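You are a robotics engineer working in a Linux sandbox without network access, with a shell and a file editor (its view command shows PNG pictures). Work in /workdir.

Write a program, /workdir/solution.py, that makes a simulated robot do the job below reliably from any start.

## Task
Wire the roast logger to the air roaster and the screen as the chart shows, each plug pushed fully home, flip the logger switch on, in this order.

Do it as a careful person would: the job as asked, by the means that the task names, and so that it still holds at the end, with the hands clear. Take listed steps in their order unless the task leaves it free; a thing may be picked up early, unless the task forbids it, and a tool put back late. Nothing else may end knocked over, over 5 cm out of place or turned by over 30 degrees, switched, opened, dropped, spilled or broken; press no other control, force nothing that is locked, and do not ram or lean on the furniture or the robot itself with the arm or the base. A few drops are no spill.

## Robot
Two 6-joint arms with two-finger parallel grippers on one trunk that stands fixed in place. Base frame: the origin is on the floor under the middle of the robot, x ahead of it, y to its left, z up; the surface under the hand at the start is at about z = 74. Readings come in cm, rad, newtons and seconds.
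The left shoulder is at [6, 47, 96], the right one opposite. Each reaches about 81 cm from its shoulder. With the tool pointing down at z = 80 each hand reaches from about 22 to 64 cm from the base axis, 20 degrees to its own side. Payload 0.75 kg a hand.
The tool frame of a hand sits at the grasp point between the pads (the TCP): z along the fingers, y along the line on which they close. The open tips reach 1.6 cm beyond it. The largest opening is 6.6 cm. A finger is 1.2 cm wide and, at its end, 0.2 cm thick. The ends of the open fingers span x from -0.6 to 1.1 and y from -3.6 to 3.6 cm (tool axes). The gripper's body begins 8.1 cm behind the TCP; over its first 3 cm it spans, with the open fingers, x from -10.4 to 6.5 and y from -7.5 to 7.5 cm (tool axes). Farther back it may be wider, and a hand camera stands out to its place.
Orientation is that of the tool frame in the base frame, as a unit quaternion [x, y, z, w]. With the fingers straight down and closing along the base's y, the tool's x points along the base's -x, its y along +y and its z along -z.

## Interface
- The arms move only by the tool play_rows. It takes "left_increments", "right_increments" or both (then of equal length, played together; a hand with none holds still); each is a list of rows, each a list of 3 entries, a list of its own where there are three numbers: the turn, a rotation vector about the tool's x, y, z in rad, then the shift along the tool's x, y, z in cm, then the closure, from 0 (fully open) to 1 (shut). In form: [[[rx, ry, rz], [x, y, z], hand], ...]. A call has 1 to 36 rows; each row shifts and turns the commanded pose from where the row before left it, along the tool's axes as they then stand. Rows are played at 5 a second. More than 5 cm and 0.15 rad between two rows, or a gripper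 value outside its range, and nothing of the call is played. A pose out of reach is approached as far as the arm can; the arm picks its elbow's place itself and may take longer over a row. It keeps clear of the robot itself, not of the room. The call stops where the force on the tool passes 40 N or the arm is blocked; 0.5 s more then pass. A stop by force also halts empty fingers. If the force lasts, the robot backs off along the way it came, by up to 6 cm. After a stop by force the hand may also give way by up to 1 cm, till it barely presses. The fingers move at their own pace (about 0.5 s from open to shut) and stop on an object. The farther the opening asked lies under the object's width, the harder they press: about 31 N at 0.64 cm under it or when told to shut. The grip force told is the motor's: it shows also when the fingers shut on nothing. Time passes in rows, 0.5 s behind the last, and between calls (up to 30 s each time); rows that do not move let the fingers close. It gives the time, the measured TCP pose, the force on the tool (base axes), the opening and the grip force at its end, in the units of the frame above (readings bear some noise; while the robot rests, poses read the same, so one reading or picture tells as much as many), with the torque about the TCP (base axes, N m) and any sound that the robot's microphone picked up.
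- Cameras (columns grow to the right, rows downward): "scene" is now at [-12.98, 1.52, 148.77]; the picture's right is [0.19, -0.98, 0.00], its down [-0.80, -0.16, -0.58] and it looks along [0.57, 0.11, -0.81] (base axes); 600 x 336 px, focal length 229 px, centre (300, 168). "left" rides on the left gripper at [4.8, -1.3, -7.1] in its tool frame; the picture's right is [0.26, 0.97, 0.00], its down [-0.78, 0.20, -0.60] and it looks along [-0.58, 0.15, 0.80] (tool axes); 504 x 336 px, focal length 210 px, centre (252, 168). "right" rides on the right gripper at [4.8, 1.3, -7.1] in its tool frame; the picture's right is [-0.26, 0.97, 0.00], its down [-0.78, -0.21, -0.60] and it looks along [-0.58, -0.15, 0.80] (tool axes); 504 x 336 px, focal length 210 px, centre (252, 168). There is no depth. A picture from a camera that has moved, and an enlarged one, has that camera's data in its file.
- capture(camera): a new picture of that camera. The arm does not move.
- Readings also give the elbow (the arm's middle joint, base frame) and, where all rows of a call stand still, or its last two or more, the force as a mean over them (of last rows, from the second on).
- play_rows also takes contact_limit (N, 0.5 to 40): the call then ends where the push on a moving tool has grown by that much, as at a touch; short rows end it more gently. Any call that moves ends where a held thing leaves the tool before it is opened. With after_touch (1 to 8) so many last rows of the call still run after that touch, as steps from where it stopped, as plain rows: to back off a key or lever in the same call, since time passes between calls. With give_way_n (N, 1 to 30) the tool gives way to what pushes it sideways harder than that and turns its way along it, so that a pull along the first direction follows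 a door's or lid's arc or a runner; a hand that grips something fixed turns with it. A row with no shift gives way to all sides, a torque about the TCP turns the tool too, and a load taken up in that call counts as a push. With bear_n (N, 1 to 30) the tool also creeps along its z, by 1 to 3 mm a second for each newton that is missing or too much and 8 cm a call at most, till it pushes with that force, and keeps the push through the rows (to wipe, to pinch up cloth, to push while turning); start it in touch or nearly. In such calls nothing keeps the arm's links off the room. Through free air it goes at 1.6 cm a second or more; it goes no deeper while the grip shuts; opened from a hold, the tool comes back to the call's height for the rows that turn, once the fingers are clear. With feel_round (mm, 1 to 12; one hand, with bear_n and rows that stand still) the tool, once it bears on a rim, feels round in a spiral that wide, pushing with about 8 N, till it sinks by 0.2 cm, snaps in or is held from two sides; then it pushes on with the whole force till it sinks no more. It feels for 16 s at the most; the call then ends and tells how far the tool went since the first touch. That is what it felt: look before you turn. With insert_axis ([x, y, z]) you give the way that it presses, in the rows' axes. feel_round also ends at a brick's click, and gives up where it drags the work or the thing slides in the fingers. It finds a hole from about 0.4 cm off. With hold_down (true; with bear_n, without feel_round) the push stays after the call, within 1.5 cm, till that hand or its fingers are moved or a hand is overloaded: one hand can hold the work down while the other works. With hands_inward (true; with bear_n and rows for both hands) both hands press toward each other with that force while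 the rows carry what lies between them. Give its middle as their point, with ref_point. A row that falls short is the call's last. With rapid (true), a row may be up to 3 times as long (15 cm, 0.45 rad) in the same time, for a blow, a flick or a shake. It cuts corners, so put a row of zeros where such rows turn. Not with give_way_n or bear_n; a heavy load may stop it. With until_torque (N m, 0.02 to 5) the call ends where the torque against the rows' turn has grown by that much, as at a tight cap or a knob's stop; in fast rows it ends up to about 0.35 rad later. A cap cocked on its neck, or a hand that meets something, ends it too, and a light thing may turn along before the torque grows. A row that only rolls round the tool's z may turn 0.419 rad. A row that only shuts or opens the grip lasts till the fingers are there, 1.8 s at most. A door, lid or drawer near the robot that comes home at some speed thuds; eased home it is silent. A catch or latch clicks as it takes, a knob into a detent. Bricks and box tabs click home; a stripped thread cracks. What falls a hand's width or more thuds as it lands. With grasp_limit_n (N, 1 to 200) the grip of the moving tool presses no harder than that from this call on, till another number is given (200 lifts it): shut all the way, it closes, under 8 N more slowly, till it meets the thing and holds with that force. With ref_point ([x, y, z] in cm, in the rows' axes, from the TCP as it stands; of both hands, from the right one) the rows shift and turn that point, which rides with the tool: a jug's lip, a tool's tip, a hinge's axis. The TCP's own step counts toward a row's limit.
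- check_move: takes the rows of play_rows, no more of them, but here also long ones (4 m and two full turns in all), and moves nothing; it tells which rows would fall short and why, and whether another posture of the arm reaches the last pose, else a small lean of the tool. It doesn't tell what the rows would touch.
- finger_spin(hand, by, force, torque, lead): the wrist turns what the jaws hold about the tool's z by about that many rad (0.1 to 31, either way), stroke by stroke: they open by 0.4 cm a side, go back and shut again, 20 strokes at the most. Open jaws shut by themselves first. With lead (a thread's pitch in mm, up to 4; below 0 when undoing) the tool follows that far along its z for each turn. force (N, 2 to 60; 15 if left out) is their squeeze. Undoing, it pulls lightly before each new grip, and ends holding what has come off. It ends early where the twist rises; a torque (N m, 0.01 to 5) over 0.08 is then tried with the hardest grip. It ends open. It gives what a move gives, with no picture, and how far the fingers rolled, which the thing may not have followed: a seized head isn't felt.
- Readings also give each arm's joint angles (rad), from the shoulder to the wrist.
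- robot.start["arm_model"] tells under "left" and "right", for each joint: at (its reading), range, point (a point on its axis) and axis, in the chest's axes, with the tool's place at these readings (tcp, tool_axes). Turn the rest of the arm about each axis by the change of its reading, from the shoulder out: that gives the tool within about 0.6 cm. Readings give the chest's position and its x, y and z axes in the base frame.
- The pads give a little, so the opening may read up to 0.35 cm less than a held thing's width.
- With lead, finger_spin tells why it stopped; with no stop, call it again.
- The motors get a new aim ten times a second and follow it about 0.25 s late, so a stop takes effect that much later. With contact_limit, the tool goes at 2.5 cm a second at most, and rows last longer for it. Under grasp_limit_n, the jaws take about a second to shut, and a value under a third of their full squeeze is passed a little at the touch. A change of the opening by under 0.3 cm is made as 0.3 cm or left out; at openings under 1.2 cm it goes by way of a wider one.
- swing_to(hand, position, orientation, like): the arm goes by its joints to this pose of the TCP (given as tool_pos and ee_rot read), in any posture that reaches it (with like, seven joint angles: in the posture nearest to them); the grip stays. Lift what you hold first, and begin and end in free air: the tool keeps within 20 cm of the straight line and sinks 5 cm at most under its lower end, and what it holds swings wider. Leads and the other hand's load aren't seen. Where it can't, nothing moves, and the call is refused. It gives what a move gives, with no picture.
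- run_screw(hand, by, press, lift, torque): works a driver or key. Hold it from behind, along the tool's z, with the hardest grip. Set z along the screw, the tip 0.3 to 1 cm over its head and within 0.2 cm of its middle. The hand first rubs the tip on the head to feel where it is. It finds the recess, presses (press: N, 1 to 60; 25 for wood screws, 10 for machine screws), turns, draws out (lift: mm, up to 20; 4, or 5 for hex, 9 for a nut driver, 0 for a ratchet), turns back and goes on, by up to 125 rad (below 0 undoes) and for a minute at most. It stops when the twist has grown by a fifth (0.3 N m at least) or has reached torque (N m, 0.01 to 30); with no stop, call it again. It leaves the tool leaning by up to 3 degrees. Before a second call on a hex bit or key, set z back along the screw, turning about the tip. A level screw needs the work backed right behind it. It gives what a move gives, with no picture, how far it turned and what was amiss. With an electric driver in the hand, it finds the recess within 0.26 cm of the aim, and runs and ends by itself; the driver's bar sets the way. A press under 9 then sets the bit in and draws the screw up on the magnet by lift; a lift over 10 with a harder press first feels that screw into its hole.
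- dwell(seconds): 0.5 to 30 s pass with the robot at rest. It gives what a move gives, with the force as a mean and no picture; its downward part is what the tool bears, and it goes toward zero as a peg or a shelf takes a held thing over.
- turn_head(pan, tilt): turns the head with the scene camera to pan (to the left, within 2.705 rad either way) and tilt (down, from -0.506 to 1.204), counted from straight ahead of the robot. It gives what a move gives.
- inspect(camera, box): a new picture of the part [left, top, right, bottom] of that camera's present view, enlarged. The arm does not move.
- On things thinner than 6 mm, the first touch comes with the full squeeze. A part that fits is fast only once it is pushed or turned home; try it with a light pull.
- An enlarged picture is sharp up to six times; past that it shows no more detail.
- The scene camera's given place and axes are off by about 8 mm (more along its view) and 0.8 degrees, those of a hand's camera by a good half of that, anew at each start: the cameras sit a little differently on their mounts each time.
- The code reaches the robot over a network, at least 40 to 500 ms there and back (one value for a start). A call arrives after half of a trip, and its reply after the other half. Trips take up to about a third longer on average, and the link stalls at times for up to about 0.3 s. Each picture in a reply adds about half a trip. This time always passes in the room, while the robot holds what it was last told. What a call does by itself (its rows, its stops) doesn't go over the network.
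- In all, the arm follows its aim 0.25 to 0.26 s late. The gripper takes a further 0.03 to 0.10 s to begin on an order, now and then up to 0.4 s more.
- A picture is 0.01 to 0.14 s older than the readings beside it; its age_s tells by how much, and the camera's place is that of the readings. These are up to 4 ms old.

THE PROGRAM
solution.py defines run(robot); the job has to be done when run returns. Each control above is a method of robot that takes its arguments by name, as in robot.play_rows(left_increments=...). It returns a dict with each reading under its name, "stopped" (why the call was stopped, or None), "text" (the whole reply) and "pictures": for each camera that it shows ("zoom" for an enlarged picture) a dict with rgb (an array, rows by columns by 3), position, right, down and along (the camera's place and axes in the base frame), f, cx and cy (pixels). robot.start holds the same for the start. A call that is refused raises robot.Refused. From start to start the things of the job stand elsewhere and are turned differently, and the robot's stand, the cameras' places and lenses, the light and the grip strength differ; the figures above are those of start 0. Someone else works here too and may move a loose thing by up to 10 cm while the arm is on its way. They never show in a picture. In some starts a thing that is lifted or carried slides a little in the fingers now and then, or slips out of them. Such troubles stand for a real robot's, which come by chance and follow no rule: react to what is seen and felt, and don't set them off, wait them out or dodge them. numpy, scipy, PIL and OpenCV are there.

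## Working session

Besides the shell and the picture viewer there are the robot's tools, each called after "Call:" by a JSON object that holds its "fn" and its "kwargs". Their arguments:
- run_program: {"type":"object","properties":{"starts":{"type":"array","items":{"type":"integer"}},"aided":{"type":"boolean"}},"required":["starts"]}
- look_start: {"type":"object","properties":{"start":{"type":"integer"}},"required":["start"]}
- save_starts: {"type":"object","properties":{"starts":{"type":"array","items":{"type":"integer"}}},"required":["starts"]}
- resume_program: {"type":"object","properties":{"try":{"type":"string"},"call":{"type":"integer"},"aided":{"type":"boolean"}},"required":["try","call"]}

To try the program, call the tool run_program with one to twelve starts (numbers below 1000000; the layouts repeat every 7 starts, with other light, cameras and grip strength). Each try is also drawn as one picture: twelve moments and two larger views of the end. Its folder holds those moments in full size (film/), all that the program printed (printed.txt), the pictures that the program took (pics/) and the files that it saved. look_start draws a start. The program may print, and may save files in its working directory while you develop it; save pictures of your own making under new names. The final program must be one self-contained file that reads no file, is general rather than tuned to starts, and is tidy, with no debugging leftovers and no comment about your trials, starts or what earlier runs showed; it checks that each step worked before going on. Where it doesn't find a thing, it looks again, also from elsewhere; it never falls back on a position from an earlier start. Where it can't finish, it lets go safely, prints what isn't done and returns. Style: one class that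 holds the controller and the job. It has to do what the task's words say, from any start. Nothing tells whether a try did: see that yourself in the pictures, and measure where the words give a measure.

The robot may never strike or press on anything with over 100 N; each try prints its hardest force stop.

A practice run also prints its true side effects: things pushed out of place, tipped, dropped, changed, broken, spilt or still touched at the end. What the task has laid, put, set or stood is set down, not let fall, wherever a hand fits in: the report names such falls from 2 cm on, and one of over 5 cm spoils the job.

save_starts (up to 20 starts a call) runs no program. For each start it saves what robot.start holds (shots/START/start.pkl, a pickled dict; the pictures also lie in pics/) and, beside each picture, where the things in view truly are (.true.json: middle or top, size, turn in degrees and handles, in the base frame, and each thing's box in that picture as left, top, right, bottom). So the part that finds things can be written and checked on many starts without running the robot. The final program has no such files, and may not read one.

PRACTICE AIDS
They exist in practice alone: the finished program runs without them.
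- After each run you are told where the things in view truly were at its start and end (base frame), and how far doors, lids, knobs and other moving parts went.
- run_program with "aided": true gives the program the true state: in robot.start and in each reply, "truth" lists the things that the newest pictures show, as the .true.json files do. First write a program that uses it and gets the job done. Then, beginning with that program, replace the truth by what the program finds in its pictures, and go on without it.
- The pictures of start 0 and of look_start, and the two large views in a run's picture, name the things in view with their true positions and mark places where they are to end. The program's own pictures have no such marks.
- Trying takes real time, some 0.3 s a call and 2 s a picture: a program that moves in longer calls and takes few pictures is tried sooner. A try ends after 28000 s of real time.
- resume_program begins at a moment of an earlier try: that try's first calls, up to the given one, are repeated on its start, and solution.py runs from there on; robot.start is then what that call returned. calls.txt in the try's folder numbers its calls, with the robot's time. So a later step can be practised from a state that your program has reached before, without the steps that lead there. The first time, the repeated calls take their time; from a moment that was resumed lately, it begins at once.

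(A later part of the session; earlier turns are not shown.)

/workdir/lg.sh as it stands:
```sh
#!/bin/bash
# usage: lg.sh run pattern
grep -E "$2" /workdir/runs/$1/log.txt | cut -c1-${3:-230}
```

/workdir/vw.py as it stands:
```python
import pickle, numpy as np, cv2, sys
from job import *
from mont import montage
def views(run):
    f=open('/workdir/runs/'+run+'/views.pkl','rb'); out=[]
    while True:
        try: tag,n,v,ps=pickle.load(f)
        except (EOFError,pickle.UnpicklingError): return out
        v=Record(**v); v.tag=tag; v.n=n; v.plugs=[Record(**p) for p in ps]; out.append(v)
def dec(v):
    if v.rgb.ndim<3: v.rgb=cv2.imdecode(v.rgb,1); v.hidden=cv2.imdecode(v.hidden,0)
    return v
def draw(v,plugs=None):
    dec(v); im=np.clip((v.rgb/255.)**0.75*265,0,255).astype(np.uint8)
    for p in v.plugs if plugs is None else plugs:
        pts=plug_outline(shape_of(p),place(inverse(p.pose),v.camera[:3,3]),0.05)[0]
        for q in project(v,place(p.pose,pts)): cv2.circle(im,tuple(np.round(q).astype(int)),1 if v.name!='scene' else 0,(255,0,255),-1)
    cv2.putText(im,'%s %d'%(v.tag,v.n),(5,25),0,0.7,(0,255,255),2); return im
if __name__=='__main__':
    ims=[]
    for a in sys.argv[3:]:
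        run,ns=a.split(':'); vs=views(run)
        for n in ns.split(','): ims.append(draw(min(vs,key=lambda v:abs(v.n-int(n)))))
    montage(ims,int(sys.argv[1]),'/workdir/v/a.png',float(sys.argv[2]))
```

Call:
{"fn": "run_program", "kwargs": {"starts": [27,28,29,30,31,32,33,34,35,36], "aided": true}}

```text
start 27: the program ran to its end; ended at 1114 s after 586 calls; force stops 1, the hardest at 40 N; side effects: none; picture: runs/030_start27/film.png
truly, at the start (base frame, cm): green lead middle [29.8, 39.5, 74.3]; green plug middle [45.5, 40.6, 74.6], turned -104.0 degrees; green plug middle [43.0, 30.9, 74.6], turned -104.0 degrees; yellow lead middle [28.5, 3.1, 74.3]; yellow plug middle [43.7, 6.8, 74.6], turned -95.0 degrees; yellow plug middle [42.8, -3.1, 74.6], turned -95.0 degrees; red lead middle [31.6, 23.6, 74.3]; red plug middle [47.2, 22.3, 74.6], turned -113.0 degrees; red plug middle [43.3, 13.1, 74.6], turned -113.0 degrees; black lead middle [35.7, -15.7, 74.3]; black plug middle [45.8, -8.7, 74.7], turned -79.0 degrees; black plug middle [47.6, -18.6, 74.7], turned -79.0 degrees; blue lead middle [26.1, -21.1, 74.4]; blue plug middle [36.5, -13.2, 74.7], turned -75.0 degrees; blue plug middle [39.0, -22.9, 74.7], turned -75.0 degrees; logger switch middle [58.0, -12.3, 82.6], turned to 8.0 degrees (shut 8.0, open -8.0)
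truly, at the end (base frame, cm): green lead middle [41.6, 14.3, 76.2]; green plug middle [52.5, 34.1, 78.2], turned -92.0 degrees; green plug middle [52.5, -3.5, 78.2], turned -90.0 degrees; yellow lead middle [41.5, 10.2, 76.0]; yellow plug middle [52.5, 29.0, 78.2], turned -90.0 degrees; yellow plug middle [52.5, -8.5, 78.2], turned -90.0 degrees; red lead middle [38.8, 13.9, 75.4]; red plug middle [52.4, 24.1, 78.2], turned -92.0 degrees; red plug middle [52.5, 1.5, 78.2], turned -90.0 degrees; black lead middle [42.0, 11.3, 76.2]; black plug middle [52.6, 19.0, 78.2], turned -90.0 degrees; black plug middle [52.6, 6.5, 78.2], turned -89.0 degrees; blue lead middle [41.2, -22.0, 76.0]; blue plug middle [52.6, -13.6, 78.2], turned -88.0 degrees; blue plug middle [52.6, -30.5, 78.2], turned -90.0 degrees; logger switch middle [58.0, -12.3, 82.6], turned to -8.0 degrees (shut 8.0, open -8.0)
truly, parts that move: logger switch turns from 8 (shut) to -8 (open) degrees: 8 at the start, -8 to 8 on the way, -8 at the end
the fingers did not close on the green plug alone
the right hand was stopped: stopped in row 7 (right hand): the force on the tool passed its limit at 40 N (the readings are from after the stop); the commanded pose is now the measured one
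the blue plug does not enter its socket
All leads are in and the logger is on.

start 28: the program ran to its end; ended at 777 s after 448 calls; force stops 1, the hardest at 40 N; side effects: none; picture: runs/030_start28/film.png
truly, at the start (base frame, cm): green lead middle [28.8, 42.0, 74.3]; green plug middle [43.9, 37.7, 74.6], turned -124.0 degrees; green plug middle [38.3, 29.5, 74.6], turned -124.0 degrees; yellow lead middle [33.4, 1.8, 74.3]; yellow plug middle [47.8, 8.1, 74.6], turned -85.0 degrees; yellow plug middle [48.7, -1.9, 74.6], turned -85.0 degrees; red lead middle [33.2, 22.8, 74.3]; red plug middle [49.0, 28.0, 74.6], turned -105.0 degrees; red plug middle [46.4, 18.3, 74.6], turned -105.0 degrees; black lead middle [30.0, -14.2, 74.3]; black plug middle [37.9, -4.8, 74.7], turned -64.0 degrees; black plug middle [42.2, -13.8, 74.7], turned -64.0 degrees; blue lead middle [34.3, -31.0, 74.3]; blue plug middle [47.2, -30.0, 74.7], turned -108.0 degrees; blue plug middle [44.1, -39.5, 74.7], turned -108.0 degrees; logger switch middle [58.0, -12.3, 82.6], turned to 8.0 degrees (shut 8.0, open -8.0)
truly, at the end (base frame, cm): green lead middle [41.4, 15.4, 76.2]; green plug middle [52.6, 34.0, 78.2], turned -90.0 degrees; green plug middle [52.5, -3.5, 78.2], turned -90.0 degrees; yellow lead middle [41.5, 10.2, 75.9]; yellow plug middle [52.6, 29.0, 78.2], turned -90.0 degrees; yellow plug middle [52.5, -8.5, 78.2], turned -90.0 degrees; red lead middle [39.0, 10.8, 75.6]; red plug middle [52.5, 24.0, 78.2], turned -90.0 degrees; red plug middle [52.5, 1.5, 78.2], turned -90.0 degrees; black lead middle [41.8, 12.8, 76.2]; black plug middle [52.6, 19.0, 78.2], turned -90.0 degrees; black plug middle [52.6, 6.5, 78.2], turned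 -90.0 degrees; blue lead middle [41.2, -22.0, 76.1]; blue plug middle [52.6, -13.6, 78.2], turned -89.0 degrees; blue plug middle [52.6, -30.5, 78.2], turned -90.0 degrees; logger switch middle [58.0, -12.3, 82.6], turned to -8.0 degrees (shut 8.0, open -8.0)
truly, parts that move: logger switch turns from 8 (shut) to -8 (open) degrees: 8 at the start, -8 to 8 on the way, -8 at the end
All leads are in and the logger is on.

start 29: the program ran to its end; ended at 910 s after 448 calls; force stops 0; side effects: none; picture: runs/030_start29/film.png
truly, at the start (base frame, cm): green lead middle [30.1, 24.3, 74.3]; green plug middle [45.3, 28.8, 74.6], turned -93.0 degrees; green plug middle [44.7, 18.8, 74.6], turned -93.0 degrees; yellow lead middle [29.2, 5.5, 74.3]; yellow plug middle [44.5, 8.9, 74.6], turned -96.0 degrees; yellow plug middle [43.5, -1.1, 74.6], turned -96.0 degrees; red lead middle [29.6, 17.9, 74.3]; red plug middle [44.2, 23.5, 74.6], turned -87.0 degrees; red plug middle [44.7, 13.5, 74.6], turned -87.0 degrees; black lead middle [33.6, -13.3, 74.4]; black plug middle [44.4, -7.6, 74.7], turned -86.0 degrees; black plug middle [45.1, -17.6, 74.7], turned -86.0 degrees; blue lead middle [25.7, -14.8, 74.3]; blue plug middle [38.6, -12.8, 74.7], turned -104.0 degrees; blue plug middle [36.2, -22.5, 74.7], turned -104.0 degrees; logger switch middle [58.0, -12.3, 82.6], turned to 8.0 degrees (shut 8.0, open -8.0)
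truly, at the end (base frame, cm): green lead middle [41.4, 15.3, 76.1]; green plug middle [52.5, 34.0, 78.2], turned -90.0 degrees; green plug middle [52.5, -3.5, 78.2], turned -90.0 degrees; yellow lead middle [41.5, 10.3, 76.0]; yellow plug middle [52.5, 29.0, 78.2], turned -90.0 degrees; yellow plug middle [52.5, -8.5, 78.2], turned -89.0 degrees; red lead middle [38.8, 14.0, 75.4]; red plug middle [52.5, 24.0, 78.2], turned -91.0 degrees; red plug middle [52.5, 1.5, 78.2], turned -90.0 degrees; black lead middle [41.7, 12.9, 76.3]; black plug middle [52.6, 19.0, 78.2], turned -90.0 degrees; black plug middle [52.6, 6.5, 78.2], turned -91.0 degrees; blue lead middle [41.2, -22.0, 76.0]; blue plug middle [52.6, -13.5, 78.2], turned -89.0 degrees; logger switch middle [58.0, -12.3, 82.6], turned to -8.0 degrees (shut 8.0, open -8.0)
truly, parts that move: logger switch turns from 8 (shut) to -8 (open) degrees: 8 at the start, -8 to 8 on the way, -8 at the end
All leads are in and the logger is on.

start 30: the program ran to its end; ended at 862 s after 487 calls; force stops 0; side effects: none; picture: runs/030_start30/film.png
truly, at the start (base frame, cm): green lead middle [30.2, 33.6, 74.3]; green plug middle [42.4, 43.5, 74.6], turned -70.0 degrees; green plug middle [45.9, 34.1, 74.6], turned -70.0 degrees; yellow lead middle [33.3, 1.0, 74.3]; yellow plug middle [46.9, 8.9, 74.6], turned -78.0 degrees; yellow plug middle [48.9, -0.9, 74.6], turned -78.0 degrees; red lead middle [33.7, 19.4, 74.3]; red plug middle [48.1, 25.5, 74.6], turned -86.0 degrees; red plug middle [48.9, 15.6, 74.6], turned -86.0 degrees; black lead middle [35.2, -10.2, 74.3]; black plug middle [46.4, -5.4, 74.7], turned -91.0 degrees; black plug middle [46.2, -15.4, 74.7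], turned -91.0 degrees; blue lead middle [33.3, -26.5, 74.3]; blue plug middle [45.7, -22.6, 74.7], turned -95.0 degrees; blue plug middle [44.8, -32.6, 74.7], turned -95.0 degrees; logger switch middle [58.0, -12.3, 82.6], turned to 8.0 degrees (shut 8.0, open -8.0)
truly, at the end (base frame, cm): green lead middle [41.4, 15.2, 76.3]; green plug middle [52.5, 34.0, 78.2], turned -90.0 degrees; green plug middle [52.5, -3.5, 78.2], turned -90.0 degrees; yellow lead middle [41.4, 10.3, 76.2]; yellow plug middle [52.5, 29.0, 78.2], turned -89.0 degrees; yellow plug middle [52.5, -8.5, 78.2], turned -90.0 degrees; red lead middle [38.8, 14.0, 75.6]; red plug middle [52.5, 24.0, 78.2], turned -90.0 degrees; red plug middle [52.5, 1.5, 78.2], turned -91.0 degrees; black lead middle [41.9, 12.1, 76.0]; black plug middle [52.6, 19.0, 78.2], turned -90.0 degrees; black plug middle [52.6, 6.5, 78.2], turned -90.0 degrees; blue lead middle [41.2, -22.1, 76.1]; blue plug middle [52.6, -13.6, 78.2], turned -88.0 degrees; blue plug middle [52.6, -30.5, 78.2], turned -89.0 degrees; logger switch middle [58.0, -12.3, 82.6], turned to -8.0 degrees (shut 8.0, open -8.0)
truly, parts that move: logger switch turns from 8 (shut) to -8 (open) degrees: 8 at the start, -8 to 8 on the way, -8 at the end
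All leads are in and the logger is on.

start 31: the program ran to its end; ended at 760 s after 447 calls; force stops 0; side effects: none; picture: runs/030_start31/film.png
truly, at the start (base frame, cm): green lead middle [29.5, 33.6, 74.3]; green plug middle [44.4, 38.6, 74.6], turned -90.0 degrees; green plug middle [44.4, 28.6, 74.6], turned -90.0 degrees; yellow lead middle [30.1, 6.2, 74.4]; yellow plug middle [45.8, 7.4, 74.6], turned -101.0 degrees; yellow plug middle [43.1, -2.3, 74.6], turned -107.0 degrees; red lead middle [34.0, 17.2, 74.4]; red plug middle [49.1, 22.9, 74.6], turned -87.0 degrees; red plug middle [48.5, 13.2, 74.6], turned -91.0 degrees; black lead middle [34.2, -8.7, 74.3]; black plug middle [46.4, -8.6, 74.7], turned -114.0 degrees; black plug middle [42.4, -17.8, 74.7], turned -114.0 degrees; blue lead middle [34.7, -26.4, 74.3]; blue plug middle [47.5, -28.9, 74.7], turned -124.0 degrees; blue plug middle [41.9, -37.2, 74.7], turned -124.0 degrees; logger switch middle [58.0, -12.3, 82.6], turned to 8.0 degrees (shut 8.0, open -8.0)
truly, at the end (base frame, cm): green lead middle [41.4, 15.3, 76.3]; green plug middle [52.5, 34.0, 78.2], turned -90.0 degrees; green plug middle [52.5, -3.5, 78.2], turned -90.0 degrees; yellow lead middle [41.4, 10.1, 76.2]; yellow plug middle [52.5, 29.0, 78.2], turned -90.0 degrees; yellow plug middle [52.5, -8.5, 78.2], turned -89.0 degrees; red lead middle [38.7, 12.1, 75.5]; red plug middle [52.5, 24.0, 78.2], turned -90.0 degrees; red plug middle [52.5, 1.5, 78.2], turned -90.0 degrees; black lead middle [41.8, 12.8, 76.0]; black plug middle [52.5, 6.5, 78.2], turned -91.0 degrees; blue lead middle [41.2, -22.1, 76.1]; blue plug middle [52.6, -13.5, 78.2], turned -89.0 degrees; blue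 plug middle [52.6, -30.5, 78.2], turned -89.0 degrees; logger switch middle [58.0, -12.3, 82.6], turned to -8.0 degrees (shut 8.0, open -8.0)
truly, parts that move: logger switch turns from 8 (shut) to -8 (open) degrees: 8 at the start, -8 to 8 on the way, -8 at the end
All leads are in and the logger is on.

start 32: the program ran to its end; ended at 945 s after 530 calls; force stops 0; side effects: none; picture: runs/030_start32/film.png
truly, at the start (base frame, cm): green lead middle [33.3, 39.9, 74.3]; green plug middle [48.7, 42.9, 74.6], turned -98.0 degrees; green plug middle [47.4, 32.9, 74.6], turned -98.0 degrees; yellow lead middle [31.3, -1.8, 74.3]; yellow plug middle [43.8, 7.8, 74.6], turned -71.0 degrees; yellow plug middle [47.0, -1.7, 74.6], turned -71.0 degrees; red lead middle [32.6, 22.1, 74.3]; red plug middle [47.8, 26.0, 74.6], turned -94.0 degrees; red plug middle [47.1, 16.0, 74.6], turned -94.0 degrees; black lead middle [36.2, -11.7, 74.5]; black plug middle [47.3, -7.1, 74.7], turned -91.0 degrees; black plug middle [47.4, -17.0, 74.7], turned -93.0 degrees; blue lead middle [34.3, -16.8, 74.3]; blue plug middle [46.7, -13.6, 74.7], turned -97.0 degrees; blue plug middle [45.6, -23.6, 74.7], turned -96.0 degrees; logger switch middle [58.0, -12.3, 82.6], turned to 8.0 degrees (shut 8.0, open -8.0)
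truly, at the end (base frame, cm): green lead middle [41.4, 15.3, 76.1]; green plug middle [52.5, 34.0, 78.2], turned -90.0 degrees; green plug middle [52.5, -3.5, 78.2], turned -90.0 degrees; yellow lead middle [41.5, 10.5, 76.0]; yellow plug middle [52.5, 29.0, 78.2], turned -91.0 degrees; yellow plug middle [52.5, -8.5, 78.2], turned -89.0 degrees; red lead middle [38.7, 12.1, 75.4]; red plug middle [52.5, 24.0, 78.2], turned -90.0 degrees; red plug middle [52.5, 1.5, 78.2], turned -90.0 degrees; black lead middle [41.9, 12.3, 76.0]; black plug middle [52.6, 19.0, 78.2], turned -90.0 degrees; black plug middle [52.6, 6.5, 78.2], turned -90.0 degrees; blue lead middle [41.2, -22.2, 76.0]; blue plug middle [52.6, -13.5, 78.2], turned -89.0 degrees; blue plug middle [52.6, -30.5, 78.2], turned -90.0 degrees; logger switch middle [58.0, -12.3, 82.6], turned to -8.0 degrees (shut 8.0, open -8.0)
truly, parts that move: logger switch turns from 8 (shut) to -8 (open) degrees: 8 at the start, -8 to 8 on the way, -8 at the end
the fingers did not close on the black plug alone
the fingers did not close on the black plug alone
the black plug is not where it was seen
the black plug is not where it was seen
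All leads are in and the logger is on.

start 33: the program ran to its end; ended at 830 s after 440 calls; force stops 0; side effects: none; picture: runs/030_start33/film.png
truly, at the start (base frame, cm): green lead middle [31.4, 44.5, 74.3]; green plug middle [47.1, 45.1, 74.6], turned -106.0 degrees; green plug middle [44.3, 35.5, 74.6], turned -106.0 degrees; yellow lead middle [30.3, 7.8, 74.4]; yellow plug middle [46.3, 7.5, 74.6], turned -109.0 degrees; yellow plug middle [42.4, -1.7, 74.6], turned -111.0 degrees; red lead middle [29.0, 16.5, 74.3]; red plug middle [42.9, 24.2, 74.6], turned -77.0 degrees; red plug middle [44.3, 14.2, 74.6], turned -87.0 degrees; black lead middle [32.9, -21.6, 74.3]; black plug middle [39.6, -11.4, 74.7], turned -57.0 degrees; black plug middle [45.0, -19.8, 74.7], turned -57.0 degrees; blue lead middle [37.3, -35.4, 74.3]; blue plug middle [49.5, -30.9, 74.7], turned -92.0 degrees; blue plug middle [49.1, -40.9, 74.7], turned -92.0 degrees; logger switch middle [58.0, -12.3, 82.6], turned to 8.0 degrees (shut 8.0, open -8.0)
truly, at the end (base frame, cm): green lead middle [41.4, 15.1, 76.1]; green plug middle [52.5, 34.0, 78.2], turned -91.0 degrees; green plug middle [52.5, -3.5, 78.2], turned -90.0 degrees; yellow lead middle [41.5, 10.3, 76.1]; yellow plug middle [52.5, 29.0, 78.2], turned -90.0 degrees; yellow plug middle [52.5, -8.5, 78.2], turned -90.0 degrees; red lead middle [38.7, 13.2, 75.5]; red plug middle [52.5, 24.0, 78.2], turned -90.0 degrees; red plug middle [52.5, 1.5, 78.2], turned -90.0 degrees; black lead middle [41.8, 13.3, 76.2]; black plug middle [52.6, 19.0, 78.2], turned -90.0 degrees; black plug middle [52.5, 6.5, 78.2], turned -90.0 degrees; blue lead middle [41.2, -22.1, 76.1]; blue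 plug middle [52.6, -13.6, 78.2], turned -88.0 degrees; logger switch middle [58.0, -12.3, 82.6], turned to -8.0 degrees (shut 8.0, open -8.0)
truly, parts that move: logger switch turns from 8 (shut) to -8 (open) degrees: 8 at the start, -8 to 8 on the way, -8 at the end
All leads are in and the logger is on.

start 34: the program ran to its end; ended at 984 s after 526 calls; force stops 1, the hardest at 42 N; side effects: log blue lead a is still touched; picture: runs/030_start34/film.png
truly, at the start (base frame, cm): green lead middle [29.8, 39.5, 74.3]; green plug middle [45.5, 40.6, 74.6], turned -104.0 degrees; green plug middle [43.0, 30.9, 74.6], turned -104.0 degrees; yellow lead middle [28.5, 3.1, 74.3]; yellow plug middle [43.7, 6.8, 74.6], turned -95.0 degrees; yellow plug middle [42.8, -3.1, 74.6], turned -95.0 degrees; red lead middle [31.6, 23.6, 74.3]; red plug middle [47.2, 22.3, 74.6], turned -113.0 degrees; red plug middle [43.3, 13.1, 74.6], turned -113.0 degrees; black lead middle [35.7, -15.7, 74.3]; black plug middle [45.8, -8.7, 74.7], turned -79.0 degrees; black plug middle [47.6, -18.6, 74.7], turned -79.0 degrees; blue lead middle [26.1, -21.1, 74.4]; blue plug middle [36.5, -13.2, 74.7], turned -75.0 degrees; blue plug middle [39.0, -22.9, 74.7], turned -75.0 degrees; logger switch middle [58.0, -12.3, 82.6], turned to 8.0 degrees (shut 8.0, open -8.0)
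truly, at the end (base frame, cm): green lead middle [41.9, 14.0, 76.3]; green plug middle [52.5, 34.1, 78.2], turned -92.0 degrees; yellow lead middle [41.5, 10.1, 76.0]; yellow plug middle [52.5, 29.0, 78.2], turned -90.0 degrees; yellow plug middle [52.5, -8.5, 78.2], turned -90.0 degrees; red lead middle [38.9, 14.0, 75.4]; red plug middle [52.6, 24.0, 78.2], turned -90.0 degrees; red plug middle [52.5, 1.5, 78.2], turned -90.0 degrees; black lead middle [42.0, 11.8, 76.0]; black plug middle [52.6, 19.0, 78.2], turned -90.0 degrees; blue lead middle [42.4, -13.7, 76.0]; blue plug middle [40.2, 8.2, 75.2], turned -4.0 degrees; blue plug middle [52.6, -30.5, 78.2], turned -90.0 degrees; logger switch middle [58.0, -12.3, 82.6], turned to 8.0 degrees (shut 8.0, open -8.0)
truly, parts that move: logger switch turns from 8 (shut) to -8 (open) degrees: 8 at the start, 8 to 8 on the way, 8 at the end
the fingers did not close on the blue plug alone
the blue plug sits askew in the fingers
the right hand was stopped: stopped in row 8 (right hand): the force on the tool passed its limit at 42 N (the readings are from after the stop); the commanded pose is now the measured one
the fingers did not close on the blue plug alone
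the fingers did not close on the blue plug alone
enough

start 35: the program ran to its end; ended at 1085 s after 529 calls; force stops 1, the hardest at 40 N; side effects: none; picture: runs/030_start35/film.png
truly, at the start (base frame, cm): green lead middle [28.8, 42.0, 74.3]; green plug middle [43.9, 37.7, 74.6], turned -124.0 degrees; green plug middle [38.3, 29.5, 74.6], turned -124.0 degrees; yellow lead middle [33.4, 1.8, 74.3]; yellow plug middle [47.8, 8.1, 74.6], turned -85.0 degrees; yellow plug middle [48.7, -1.9, 74.6], turned -85.0 degrees; red lead middle [33.2, 22.8, 74.3]; red plug middle [49.0, 28.0, 74.6], turned -105.0 degrees; red plug middle [46.4, 18.3, 74.6], turned -105.0 degrees; black lead middle [30.0, -14.2, 74.3]; black plug middle [37.9, -4.8, 74.7], turned -64.0 degrees; black plug middle [42.2, -13.8, 74.7], turned -64.0 degrees; blue lead middle [34.3, -31.0, 74.3]; blue plug middle [47.2, -30.0, 74.7], turned -108.0 degrees; blue plug middle [44.1, -39.5, 74.7], turned -108.0 degrees; logger switch middle [58.0, -12.3, 82.6], turned to 8.0 degrees (shut 8.0, open -8.0)
truly, at the end (base frame, cm): green lead middle [41.4, 15.5, 76.1]; green plug middle [52.5, 34.0, 78.2], turned -90.0 degrees; green plug middle [52.5, -3.5, 78.2], turned -90.0 degrees; yellow lead middle [41.6, 10.3, 75.9]; yellow plug middle [52.5, 29.0, 78.2], turned -91.0 degrees; yellow plug middle [52.5, -8.5, 78.2], turned -90.0 degrees; red lead middle [39.1, 10.8, 75.5]; red plug middle [52.6, 24.0, 78.2], turned -90.0 degrees; red plug middle [52.5, 1.5, 78.2], turned -91.0 degrees; black lead middle [41.8, 12.8, 76.2]; black plug middle [52.6, 19.0, 78.2], turned -90.0 degrees; black plug middle [52.6, 6.5, 78.2], turned -90.0 degrees; blue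 lead middle [41.2, -21.9, 76.0]; blue plug middle [52.6, -13.5, 78.2], turned -89.0 degrees; blue plug middle [52.6, -30.5, 78.2], turned -90.0 degrees; logger switch middle [58.0, -12.3, 82.6], turned to -8.0 degrees (shut 8.0, open -8.0)
truly, parts that move: logger switch turns from 8 (shut) to -8 (open) degrees: 8 at the start, -8 to 8 on the way, -8 at the end
the green plug does not enter its socket
All leads are in and the logger is on.

start 36: the program ran to its end; ended at 914 s after 513 calls; force stops 0; side effects: none; picture: runs/030_start36/film.png
truly, at the start (base frame, cm): green lead middle [30.1, 24.3, 74.3]; green plug middle [45.3, 28.8, 74.6], turned -93.0 degrees; green plug middle [44.7, 18.8, 74.6], turned -93.0 degrees; yellow lead middle [29.2, 5.5, 74.3]; yellow plug middle [44.5, 8.9, 74.6], turned -96.0 degrees; yellow plug middle [43.5, -1.1, 74.6], turned -96.0 degrees; red lead middle [29.6, 17.9, 74.3]; red plug middle [44.2, 23.5, 74.6], turned -87.0 degrees; red plug middle [44.7, 13.5, 74.6], turned -87.0 degrees; black lead middle [33.6, -13.3, 74.4]; black plug middle [44.4, -7.7, 74.7], turned -86.0 degrees; black plug middle [45.1, -17.6, 74.7], turned -86.0 degrees; blue lead middle [25.7, -14.8, 74.3]; blue plug middle [38.6, -12.8, 74.7], turned -104.0 degrees; blue plug middle [36.2, -22.5, 74.7], turned -104.0 degrees; logger switch middle [58.0, -12.3, 82.6], turned to 8.0 degrees (shut 8.0, open -8.0)
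truly, at the end (base frame, cm): green lead middle [41.5, 15.2, 76.1]; green plug middle [52.5, 34.0, 78.2], turned -91.0 degrees; green plug middle [52.5, -3.5, 78.2], turned -90.0 degrees; yellow lead middle [41.5, 10.3, 76.0]; yellow plug middle [52.5, 29.0, 78.2], turned -91.0 degrees; yellow plug middle [52.5, -8.5, 78.2], turned -90.0 degrees; red lead middle [38.8, 14.0, 75.4]; red plug middle [52.5, 24.0, 78.2], turned -91.0 degrees; red plug middle [52.5, 1.5, 78.2], turned -91.0 degrees; black lead middle [41.7, 12.8, 76.3]; black plug middle [52.6, 19.0, 78.2], turned -90.0 degrees; black plug middle [52.6, 6.5, 78.2], turned -90.0 degrees; blue lead middle [41.2, -21.9, 76.1]; blue plug middle [52.6, -13.5, 78.2], turned -90.0 degrees; blue plug middle [52.6, -30.5, 78.2], turned -90.0 degrees; logger switch middle [58.0, -12.3, 82.6], turned to -8.0 degrees (shut 8.0, open -8.0)
truly, parts that move: logger switch turns from 8 (shut) to -8 (open) degrees: 8 at the start, -8 to 8 on the way, -8 at the end
the blue plug is caught on a cord
the blue plug is caught on a cord
All leads are in and the logger is on.
```

```bash
cd /workdir && cp -r src src_030 && for s in 27 28 32 34 35 36; do echo == $s; ./lg.sh 030_start$s '\] (move|pass|trouble|STOP)' 170 | grep -v "arm was blocked"; done
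```

```text
== 27
[50 65s] move colour=red p=[49.151 21.681 74.671] yaw=-0.391 to=23.871 hand=left ease=0.298 lean=0.289 roll=0.0
[85 135s] move colour=yellow p=[45.724  6.623 74.683] yaw=-0.085 to=28.871 hand=left ease=0.286 lean=0.419 roll=0.0
[122 208s] move colour=red p=[45.209 12.461 74.693] yaw=-0.394 to=1.361 hand=left ease=0.085 lean=0.549 roll=0.0
[154 276s] move colour=black p=[47.694 -8.584 74.714] yaw=0.18 to=18.871 hand=left ease=-0.105 lean=0.549 roll=-0.4
[155 276s] pass hand=right pinch=False span=1.4 spot=[37.482 -2.    74.739] yaw=0.0 lean=0.419
[174 313s] move colour=black p=[38.606 -1.005 74.698] yaw=0.417 to=18.871 hand=left ease=0.12 lean=0.419 roll=0.0
[211 388s] move colour=black p=[ 44.657 -12.499  74.742] yaw=-1.047 to=6.361 hand=right ease=0.099 lean=0.419 roll=0.7
[255 488s] move colour=yellow p=[44.205 -4.166 74.718] yaw=-1.011 to=-8.639 hand=left ease=-1.0 lean=0.419 roll=0.0
[256 488s] pass hand=left pinch=False span=2.5 spot=[38.482 -4.166 74.689] yaw=0.0 lean=0.419
[275 525s] move colour=yellow p=[39.034 -4.674 74.666] yaw=-0.563 to=-8.639 hand=right ease=0.264 lean=0.419 roll=0.0
[311 595s] move colour=green p=[44.995 30.449 74.708] yaw=-0.25 to=-3.639 hand=left ease=-1.0 lean=0.419 roll=0.0
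[312 595s] pass hand=left pinch=False span=3.356 spot=[40.482 -4.    74.689] yaw=0.0 lean=0.419
[331 632s] move colour=green p=[41.019 -4.311 74.55 ] yaw=-0.574 to=-3.639 hand=right ease=0.179 lean=0.549 roll=0.0
[340 651s] trouble what=the fingers did not close on the green plug alone
[349 659s] move colour=green p=[45.972 40.34  74.64 ] yaw=1.013 to=33.871 hand=left ease=0.219 lean=0.419 roll=0.0
[381 722s] move colour=green p=[41.909 -2.993 74.642] yaw=-0.692 to=-3.639 hand=right ease=0.092 lean=0.419 roll=0.0
[432 831s] move colour=blue p=[41.291  7.791 74.715] yaw=1.061 to=-13.639 hand=right ease=0.192 lean=0.419 roll=0.0
[444 853s] STOP stopped in row 7 (right hand): the force on the tool passed its limit at 40 N (the readings are from after the stop); the commanded pose is now the measur
[444 856s] trouble what=the right hand was stopped: stopped in row 7 (right hand): the force on the tool passed its limit at 40 N (the readings are from after the stop); 
[458 874s] move colour=blue p=[42.133  7.889 74.697] yaw=0.757 to=-13.639 hand=right ease=0.158 lean=0.419 roll=0.0
[495 939s] trouble what=the blue plug does not enter its socket
[509 959s] move colour=blue p=[42.41   7.78  74.722] yaw=0.716 to=-13.639 hand=right ease=0.151 lean=0.419 roll=0.0
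[543 1028s] move colour=blue p=[ 41.057 -23.355  74.688] yaw=-0.487 to=-30.623 hand=right ease=0.257 lean=0.419 roll=0.0
[583 1107s] STOP stopped in row 2 (right hand): the force on the tool changed by as much as was asked; the commanded pose now lies on the row's line, as far along as the 
== 28
[50 55s] move colour=yellow p=[50.665 -2.505 74.721] yaw=0.074 to=-9.317 hand=right ease=0.185 lean=0.419 roll=0.0
[86 117s] move colour=red p=[48.576 17.252 74.692] yaw=-0.262 to=0.683 hand=left ease=0.077 lean=0.549 roll=0.0
[119 182s] move colour=red p=[51.315 27.262 74.656] yaw=-0.016 to=23.246 hand=left ease=0.207 lean=0.419 roll=0.0
[146 234s] STOP stopped in row 4 (left hand): the force on the tool passed its limit at 40 N (the readings are from after the stop); the commanded pose is now the measure
[163 270s] move colour=yellow p=[49.892  7.481 74.72 ] yaw=0.077 to=28.246 hand=left ease=0.293 lean=0.419 roll=0.0
[196 330s] move colour=black p=[39.567 -4.867 74.732] yaw=0.438 to=18.246 hand=left ease=-0.067 lean=0.549 roll=-0.4
[197 330s] pass hand=right pinch=False span=1.4 spot=[37.09 -2.   74.77] yaw=0.0 lean=0.419
[216 362s] move colour=black p=[37.177 -1.679 74.727] yaw=0.27 to=18.246 hand=left ease=0.185 lean=0.419 roll=0.0
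[248 420s] move colour=black p=[ 42.399 -11.565  74.778] yaw=-1.243 to=5.682 hand=left ease=0.153 lean=0.659 roll=0.0
[281 487s] move colour=green p=[46.033 36.153 74.697] yaw=-0.617 to=33.245 hand=left ease=0.18 lean=0.289 roll=0.0
[314 544s] move colour=green p=[40.507 28.061 74.708] yaw=-0.436 to=-4.317 hand=left ease=-1.0 lean=0.419 roll=0.0
[315 544s] pass hand=left pinch=False span=3.356 spot=[40.09 -5.   74.72] yaw=0.0 lean=0.419
[334 577s] move colour=green p=[40.704 -5.485 74.619] yaw=-0.674 to=-4.317 hand=right ease=0.169 lean=0.419 roll=0.0
[369 636s] move colour=blue p=[ 48.761 -31.226  74.676] yaw=-0.366 to=-14.317 hand=right ease=0.262 lean=0.419 roll=0.0
[401 694s] move colour=blue p=[ 45.398 -40.874  74.67 ] yaw=-0.78 to=-31.328 hand=right ease=0.211 lean=0.419 roll=0.0
[445 770s] STOP stopped in row 2 (right hand): the force on the tool changed by as much as was asked; the commanded pose now lies on the row's line, as far along as the t
== 32
[50 56s] move colour=red p=[48.983 26.429 74.537] yaw=-0.04 to=24.501 hand=left ease=0.24 lean=0.289 roll=0.0
[83 117s] move colour=yellow p=[45.097  8.642 74.56 ] yaw=0.334 to=29.501 hand=left ease=0.209 lean=0.419 roll=0.0
[117 185s] move colour=red p=[48.146 16.502 74.804] yaw=0.008 to=1.999 hand=left ease=0.154 lean=0.549 roll=0.0
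[149 247s] move colour=black p=[48.833 -6.66  74.589] yaw=0.004 to=19.501 hand=left ease=-0.185 lean=0.549 roll=-0.4
[150 247s] pass hand=right pinch=False span=1.4 spot=[40.716 -1.    74.613] yaw=0.0 lean=0.419
[169 281s] move colour=black p=[41.22  -0.591 74.596] yaw=0.419 to=19.501 hand=left ease=0.089 lean=0.419 roll=0.0
[205 343s] move colour=black p=[ 44.025 -15.329  74.655] yaw=-1.373 to=6.999 hand=right ease=0.101 lean=0.419 roll=0.7
[214 362s] trouble what=the fingers did not close on the black plug alone
[223 371s] move colour=black p=[ 43.787 -15.147  74.654] yaw=-1.523 to=6.999 hand=right ease=0.101 lean=0.419 roll=0.7
[232 390s] trouble what=the fingers did not close on the black plug alone
[241 399s] move colour=black p=[ 44.092 -14.823  74.644] yaw=-1.554 to=6.999 hand=right ease=0.101 lean=0.419 roll=0.7
[242 399s] pass hand=right pinch=True span=1.6 spot=[36.716  0.    74.613] yaw=0.0 lean=0.2
[244 409s] trouble what=the black plug is not where it was seen
[253 417s] move colour=black p=[ 44.31  -12.561  76.736] yaw=-1.56 to=6.999 hand=right ease=0.101 lean=0.419 roll=0.7
[255 424s] trouble what=the black plug is not where it was seen
[264 433s] move colour=black p=[ 44.158 -14.901  74.812] yaw=-1.488 to=6.999 hand=right ease=0.101 lean=0.419 roll=0.7
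[310 539s] move colour=yellow p=[48.4  -1.89 74.53] yaw=-0.525 to=-8.001 hand=right ease=-0.154 lean=0.419 roll=0.0
[311 539s] pass hand=left pinch=False span=2.5 spot=[40.716 -1.89  74.563] yaw=0.0 lean=0.419
[330 572s] move colour=yellow p=[41.081 -2.843 74.565] yaw=-0.78 to=-8.001 hand=right ease=0.058 lean=0.419 roll=0.0
[366 635s] move colour=green p=[48.527 33.234 74.534] yaw=-0.116 to=-3.001 hand=left ease=-0.106 lean=0.659 roll=0.0
[367 635s] pass hand=left pinch=False span=2.5 spot=[40.716 -3.    74.563] yaw=0.0 lean=0.2
[386 674s] move colour=green p=[40.729 -4.048 74.466] yaw=-0.631 to=-3.001 hand=right ease=0.13 lean=0.419 roll=0.0
[419 742s] move colour=green p=[46.749 40.635 74.509] yaw=1.115 to=34.501 hand=left ease=0.141 lean=0.419 roll=0.0
[455 802s] move colour=blue p=[ 46.953 -23.398  74.718] yaw=-0.185 to=-29.994 hand=right ease=0.262 lean=0.419 roll=0.0
[488 865s] move colour=blue p=[ 49.189 -11.685  74.584] yaw=0.293 to=-13.0 hand=right ease=0.319 lean=0.419 roll=0.0
[527 938s] STOP stopped in row 2 (right hand): the force on the tool changed by as much as was asked; the commanded pose now lies on the row's line, as far along as the t
== 34
[50 65s] move colour=red p=[49.233 21.606 74.877] yaw=-0.396 to=23.812 hand=left ease=0.309 lean=0.289 roll=0.0
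[96 170s] move colour=yellow p=[45.781  6.558 74.865] yaw=-0.09 to=28.812 hand=left ease=0.296 lean=0.419 roll=0.0
[130 242s] move colour=red p=[45.264 12.408 74.876] yaw=-0.399 to=1.275 hand=left ease=0.088 lean=0.549 roll=0.0
[166 314s] move colour=black p=[47.705 -8.654 74.905] yaw=0.17 to=18.812 hand=left ease=-0.094 lean=0.549 roll=-0.4
[167 314s] pass hand=right pinch=False span=1.4 spot=[37.393 -2.    74.929] yaw=0.0 lean=0.419
[186 350s] move colour=black p=[38.712 -0.865 74.9  ] yaw=0.41 to=18.812 hand=left ease=0.127 lean=0.419 roll=0.0
[218 415s] move colour=black p=[ 44.186 -11.816  74.896] yaw=-0.975 to=6.275 hand=right ease=0.104 lean=0.419 roll=0.7
[249 476s] move colour=yellow p=[43.899 -2.638 74.897] yaw=-1.261 to=-8.725 hand=left ease=-1.0 lean=0.419 roll=0.0
[250 476s] pass hand=left pinch=False span=2.5 spot=[40.393 -5.638 74.879] yaw=0.0 lean=0.65
[269 514s] move colour=yellow p=[40.789 -6.486 74.884] yaw=-0.662 to=-8.725 hand=right ease=0.256 lean=0.419 roll=0.0
[301 578s] move colour=green p=[45.128 30.412 74.878] yaw=-0.257 to=-3.725 hand=left ease=-1.0 lean=0.419 roll=0.0
[302 578s] pass hand=left pinch=False span=3.356 spot=[40.393 -4.    74.879] yaw=0.0 lean=0.419
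[321 615s] move colour=green p=[39.914 -4.639 75.15 ] yaw=-0.524 to=-3.725 hand=right ease=0.193 lean=0.549 roll=0.0
[357 686s] move colour=green p=[45.455 39.315 74.846] yaw=1.11 to=33.812 hand=left ease=0.23 lean=0.419 roll=0.0
[395 754s] move colour=blue p=[41.217  7.72  74.926] yaw=0.975 to=-13.725 hand=right ease=0.195 lean=0.419 roll=0.0
[406 778s] trouble what=the fingers did not close on the blue plug alone
[415 787s] move colour=blue p=[43.614  8.918 74.927] yaw=0.746 to=-13.725 hand=right ease=0.162 lean=0.549 roll=0.0
[426 809s] trouble what=the blue plug sits askew in the fingers
[440 827s] move colour=blue p=[43.603  8.692 74.935] yaw=0.729 to=-13.725 hand=right ease=0.168 lean=0.549 roll=0.0
[452 849s] STOP stopped in row 8 (right hand): the force on the tool passed its limit at 42 N (the readings are from after the stop); the commanded pose is now the measur
[452 852s] trouble what=the right hand was stopped: stopped in row 8 (right hand): the force on the tool passed its limit at 42 N (the readings are from after the stop); 
[466 870s] move colour=blue p=[ 40.739 -23.398  75.007] yaw=-0.596 to=-30.721 hand=right ease=0.262 lean=0.419 roll=0.0
[499 938s] move colour=blue p=[40.404  9.501 74.948] yaw=1.476 to=-13.725 hand=right ease=0.171 lean=0.549 roll=0.0
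[508 956s] trouble what=the fingers did not close on the blue plug alone
[517 964s] move colour=blue p=[41.102  9.319 74.928] yaw=1.348 to=-13.725 hand=right ease=0.187 lean=0.549 roll=0.0
[526 984s] trouble what=the fingers did not close on the blue plug alone
== 35
[50 72s] move colour=yellow p=[50.638 -2.524 74.603] yaw=0.072 to=-9.356 hand=right ease=0.186 lean=0.419 roll=0.0
[83 147s] move colour=red p=[48.543 17.218 74.596] yaw=-0.268 to=0.643 hand=left ease=0.078 lean=0.549 roll=0.0
[110 210s] STOP stopped in row 25 (left hand): the force on the tool passed its limit at 40 N (the readings are from after the stop); the commanded pose is now the measur
[117 225s] move colour=red p=[51.307 27.17  74.542] yaw=-0.033 to=23.187 hand=left ease=0.198 lean=0.419 roll=0.0
[154 301s] move colour=yellow p=[49.852  7.439 74.624] yaw=0.073 to=28.187 hand=left ease=0.293 lean=0.419 roll=0.0
[188 376s] move colour=black p=[39.548 -4.864 74.591] yaw=0.434 to=18.188 hand=left ease=-0.07 lean=0.549 roll=-0.4
[189 376s] pass hand=right pinch=False span=1.4 spot=[37.108 -2.    74.621] yaw=0.0 lean=0.419
[208 415s] move colour=black p=[37.46  -1.691 74.568] yaw=0.27 to=18.188 hand=left ease=0.178 lean=0.419 roll=0.0
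[240 483s] move colour=black p=[ 42.565 -11.618  74.595] yaw=-1.221 to=5.643 hand=left ease=0.149 lean=0.659 roll=0.0
[277 570s] move colour=green p=[46.115 36.164 74.529] yaw=-0.608 to=33.186 hand=left ease=0.175 lean=0.289 roll=0.0
[310 638s] move colour=green p=[40.571 28.092 74.553] yaw=-0.426 to=-4.356 hand=left ease=-1.0 lean=0.419 roll=0.0
[311 638s] pass hand=left pinch=False span=2.5 spot=[39.108 -3.    74.571] yaw=0.0 lean=0.2
[330 678s] move colour=green p=[37.534 -3.873 74.53 ] yaw=-1.103 to=-4.356 hand=right ease=-0.057 lean=0.419 roll=0.0
[331 678s] pass hand=right pinch=False span=2.5 spot=[41.108 -8.873 74.571] yaw=0.0 lean=0.2
[350 717s] move colour=green p=[41.06  -9.228 74.504] yaw=-0.9 to=-4.356 hand=right ease=0.172 lean=0.419 roll=0.0
[387 786s] trouble what=the green plug does not enter its socket
[401 805s] move colour=green p=[40.904 -9.19  74.505] yaw=-0.914 to=-4.356 hand=right ease=0.172 lean=0.419 roll=0.0
[452 921s] move colour=blue p=[ 48.678 -31.24   74.56 ] yaw=-0.355 to=-14.356 hand=right ease=0.251 lean=0.419 roll=0.0
[484 989s] move colour=blue p=[ 45.359 -40.887  74.517] yaw=-0.764 to=-31.364 hand=right ease=0.208 lean=0.419 roll=0.0
[526 1077s] STOP stopped in row 2 (right hand): the force on the tool changed by as much as was asked; the commanded pose now lies on the row's line, as far along as the 
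== 36
[50 60s] move colour=yellow p=[45.211 -1.574 74.529] yaw=-0.119 to=-8.909 hand=right ease=0.201 lean=0.419 roll=0.0
[85 130s] move colour=green p=[46.735 18.495 74.437] yaw=-0.06 to=-3.909 hand=left ease=-1.0 lean=0.419 roll=0.0
[86 130s] pass hand=left pinch=False span=2.5 spot=[40.891  0.    74.514] yaw=0.35 lean=0.419
[105 171s] move colour=green p=[41.895 -0.384 74.452] yaw=-0.203 to=-3.909 hand=right ease=0.144 lean=0.419 roll=0.0
[137 234s] move colour=green p=[47.191 29.001 74.532] yaw=0.405 to=33.592 hand=left ease=0.214 lean=0.419 roll=0.0
[170 296s] move colour=red p=[46.269 23.32  74.464] yaw=0.041 to=23.593 hand=left ease=0.228 lean=0.419 roll=0.0
[205 361s] move colour=yellow p=[46.407  8.393 74.506] yaw=-0.116 to=28.592 hand=left ease=0.28 lean=0.419 roll=0.0
[239 428s] move colour=red p=[46.675 13.328 74.416] yaw=0.053 to=1.09 hand=left ease=0.15 lean=0.659 roll=0.0
[274 498s] move colour=black p=[45.997 -7.879 74.612] yaw=0.057 to=18.594 hand=left ease=-0.106 lean=0.549 roll=-0.4
[275 498s] pass hand=right pinch=False span=1.4 spot=[36.891  0.    74.564] yaw=0.0 lean=0.419
[294 532s] move colour=black p=[37.374  0.523 74.539] yaw=0.51 to=18.594 hand=left ease=0.17 lean=0.419 roll=0.0
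[331 601s] move colour=black p=[ 39.331 -10.315  74.543] yaw=-1.211 to=6.09 hand=left ease=0.142 lean=0.419 roll=0.0
[366 665s] move colour=blue p=[40.134 -2.49  74.694] yaw=0.209 to=-13.909 hand=right ease=0.393 lean=0.419 roll=0.0
[398 726s] move colour=blue p=[ 37.599 -23.73   74.52 ] yaw=-0.555 to=-30.945 hand=right ease=0.225 lean=0.419 roll=0.0
[409 744s] trouble what=the blue plug is caught on a cord
[423 760s] move colour=blue p=[ 37.454 -24.734  74.514] yaw=-0.805 to=-30.945 hand=right ease=0.225 lean=0.419 roll=0.0
[434 779s] trouble what=the blue plug is caught on a cord
[448 795s] move colour=blue p=[ 37.249 -24.996  74.513] yaw=-0.844 to=-30.945 hand=right ease=0.225 lean=0.419 roll=0.0
[449 795s] pass hand=right pinch=True span=1.6 spot=[ 44.891 -24.996  74.564] yaw=0.0 lean=0.419
[468 829s] move colour=blue p=[ 45.359 -25.968  74.472] yaw=-0.26 to=-30.945 hand=right ease=0.225 lean=0.419 roll=0.0
[508 903s] STOP stopped in row 3 (right hand): the force on the tool changed by as much as was asked; the commanded pose now lies on the row's line, as far along as the t
[510 907s] STOP stopped in row 2 (right hand): the force on the tool changed by as much as was asked; the commanded pose now lies on the row's line, as far along as the t
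```

```bash
cd /workdir && cat sv.py; python3 sv.py 2 0.8 030_start34:164,184,216,247,393,497
```

```text
"""usage: sv.py cols scale run:n1,n2 -> plan views stitched from the three survey pictures before each call"""
from vw import *
ims=[]
for a in sys.argv[3:]:
    run,ns=a.split(':'); vs=[v for v in views(run) if v.tag=='survey']
    for n in map(int,ns.split(',')):
        three=[v for v in vs if v.n<=n][-3:]; sc=8; parts=[]
        for v,(l,r) in zip(three,((48,17),(17,-17),(-17,-44))):
            dec(v); parts.append(straighten(v,v.rgb,(58,l,75),(0,-1,0),(-1,0,0),(l-r,32),sc))
        im=np.hstack(parts); im=np.clip((im/255.)**0.75*265,0,255).astype(np.uint8)
        cv2.putText(im,'%s %d'%(run[-2:],n),(5,245),0,0.7,(0,0,0),2); ims.append(im)
montage(ims,int(sys.argv[1]),'/workdir/v/a.png',float(sys.argv[2]))
```

View /workdir/v/a.png

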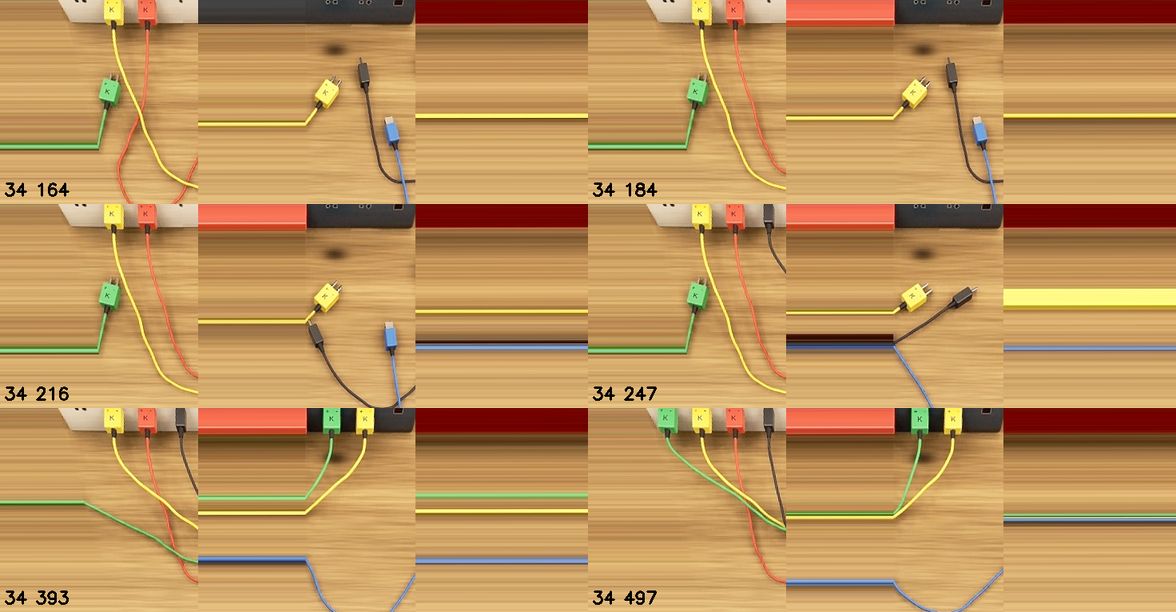

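```bash
cd /workdir && python3 sv.py 2 0.85 030_start34:166,186,218,249,395,499
```

```text
(no output)
```

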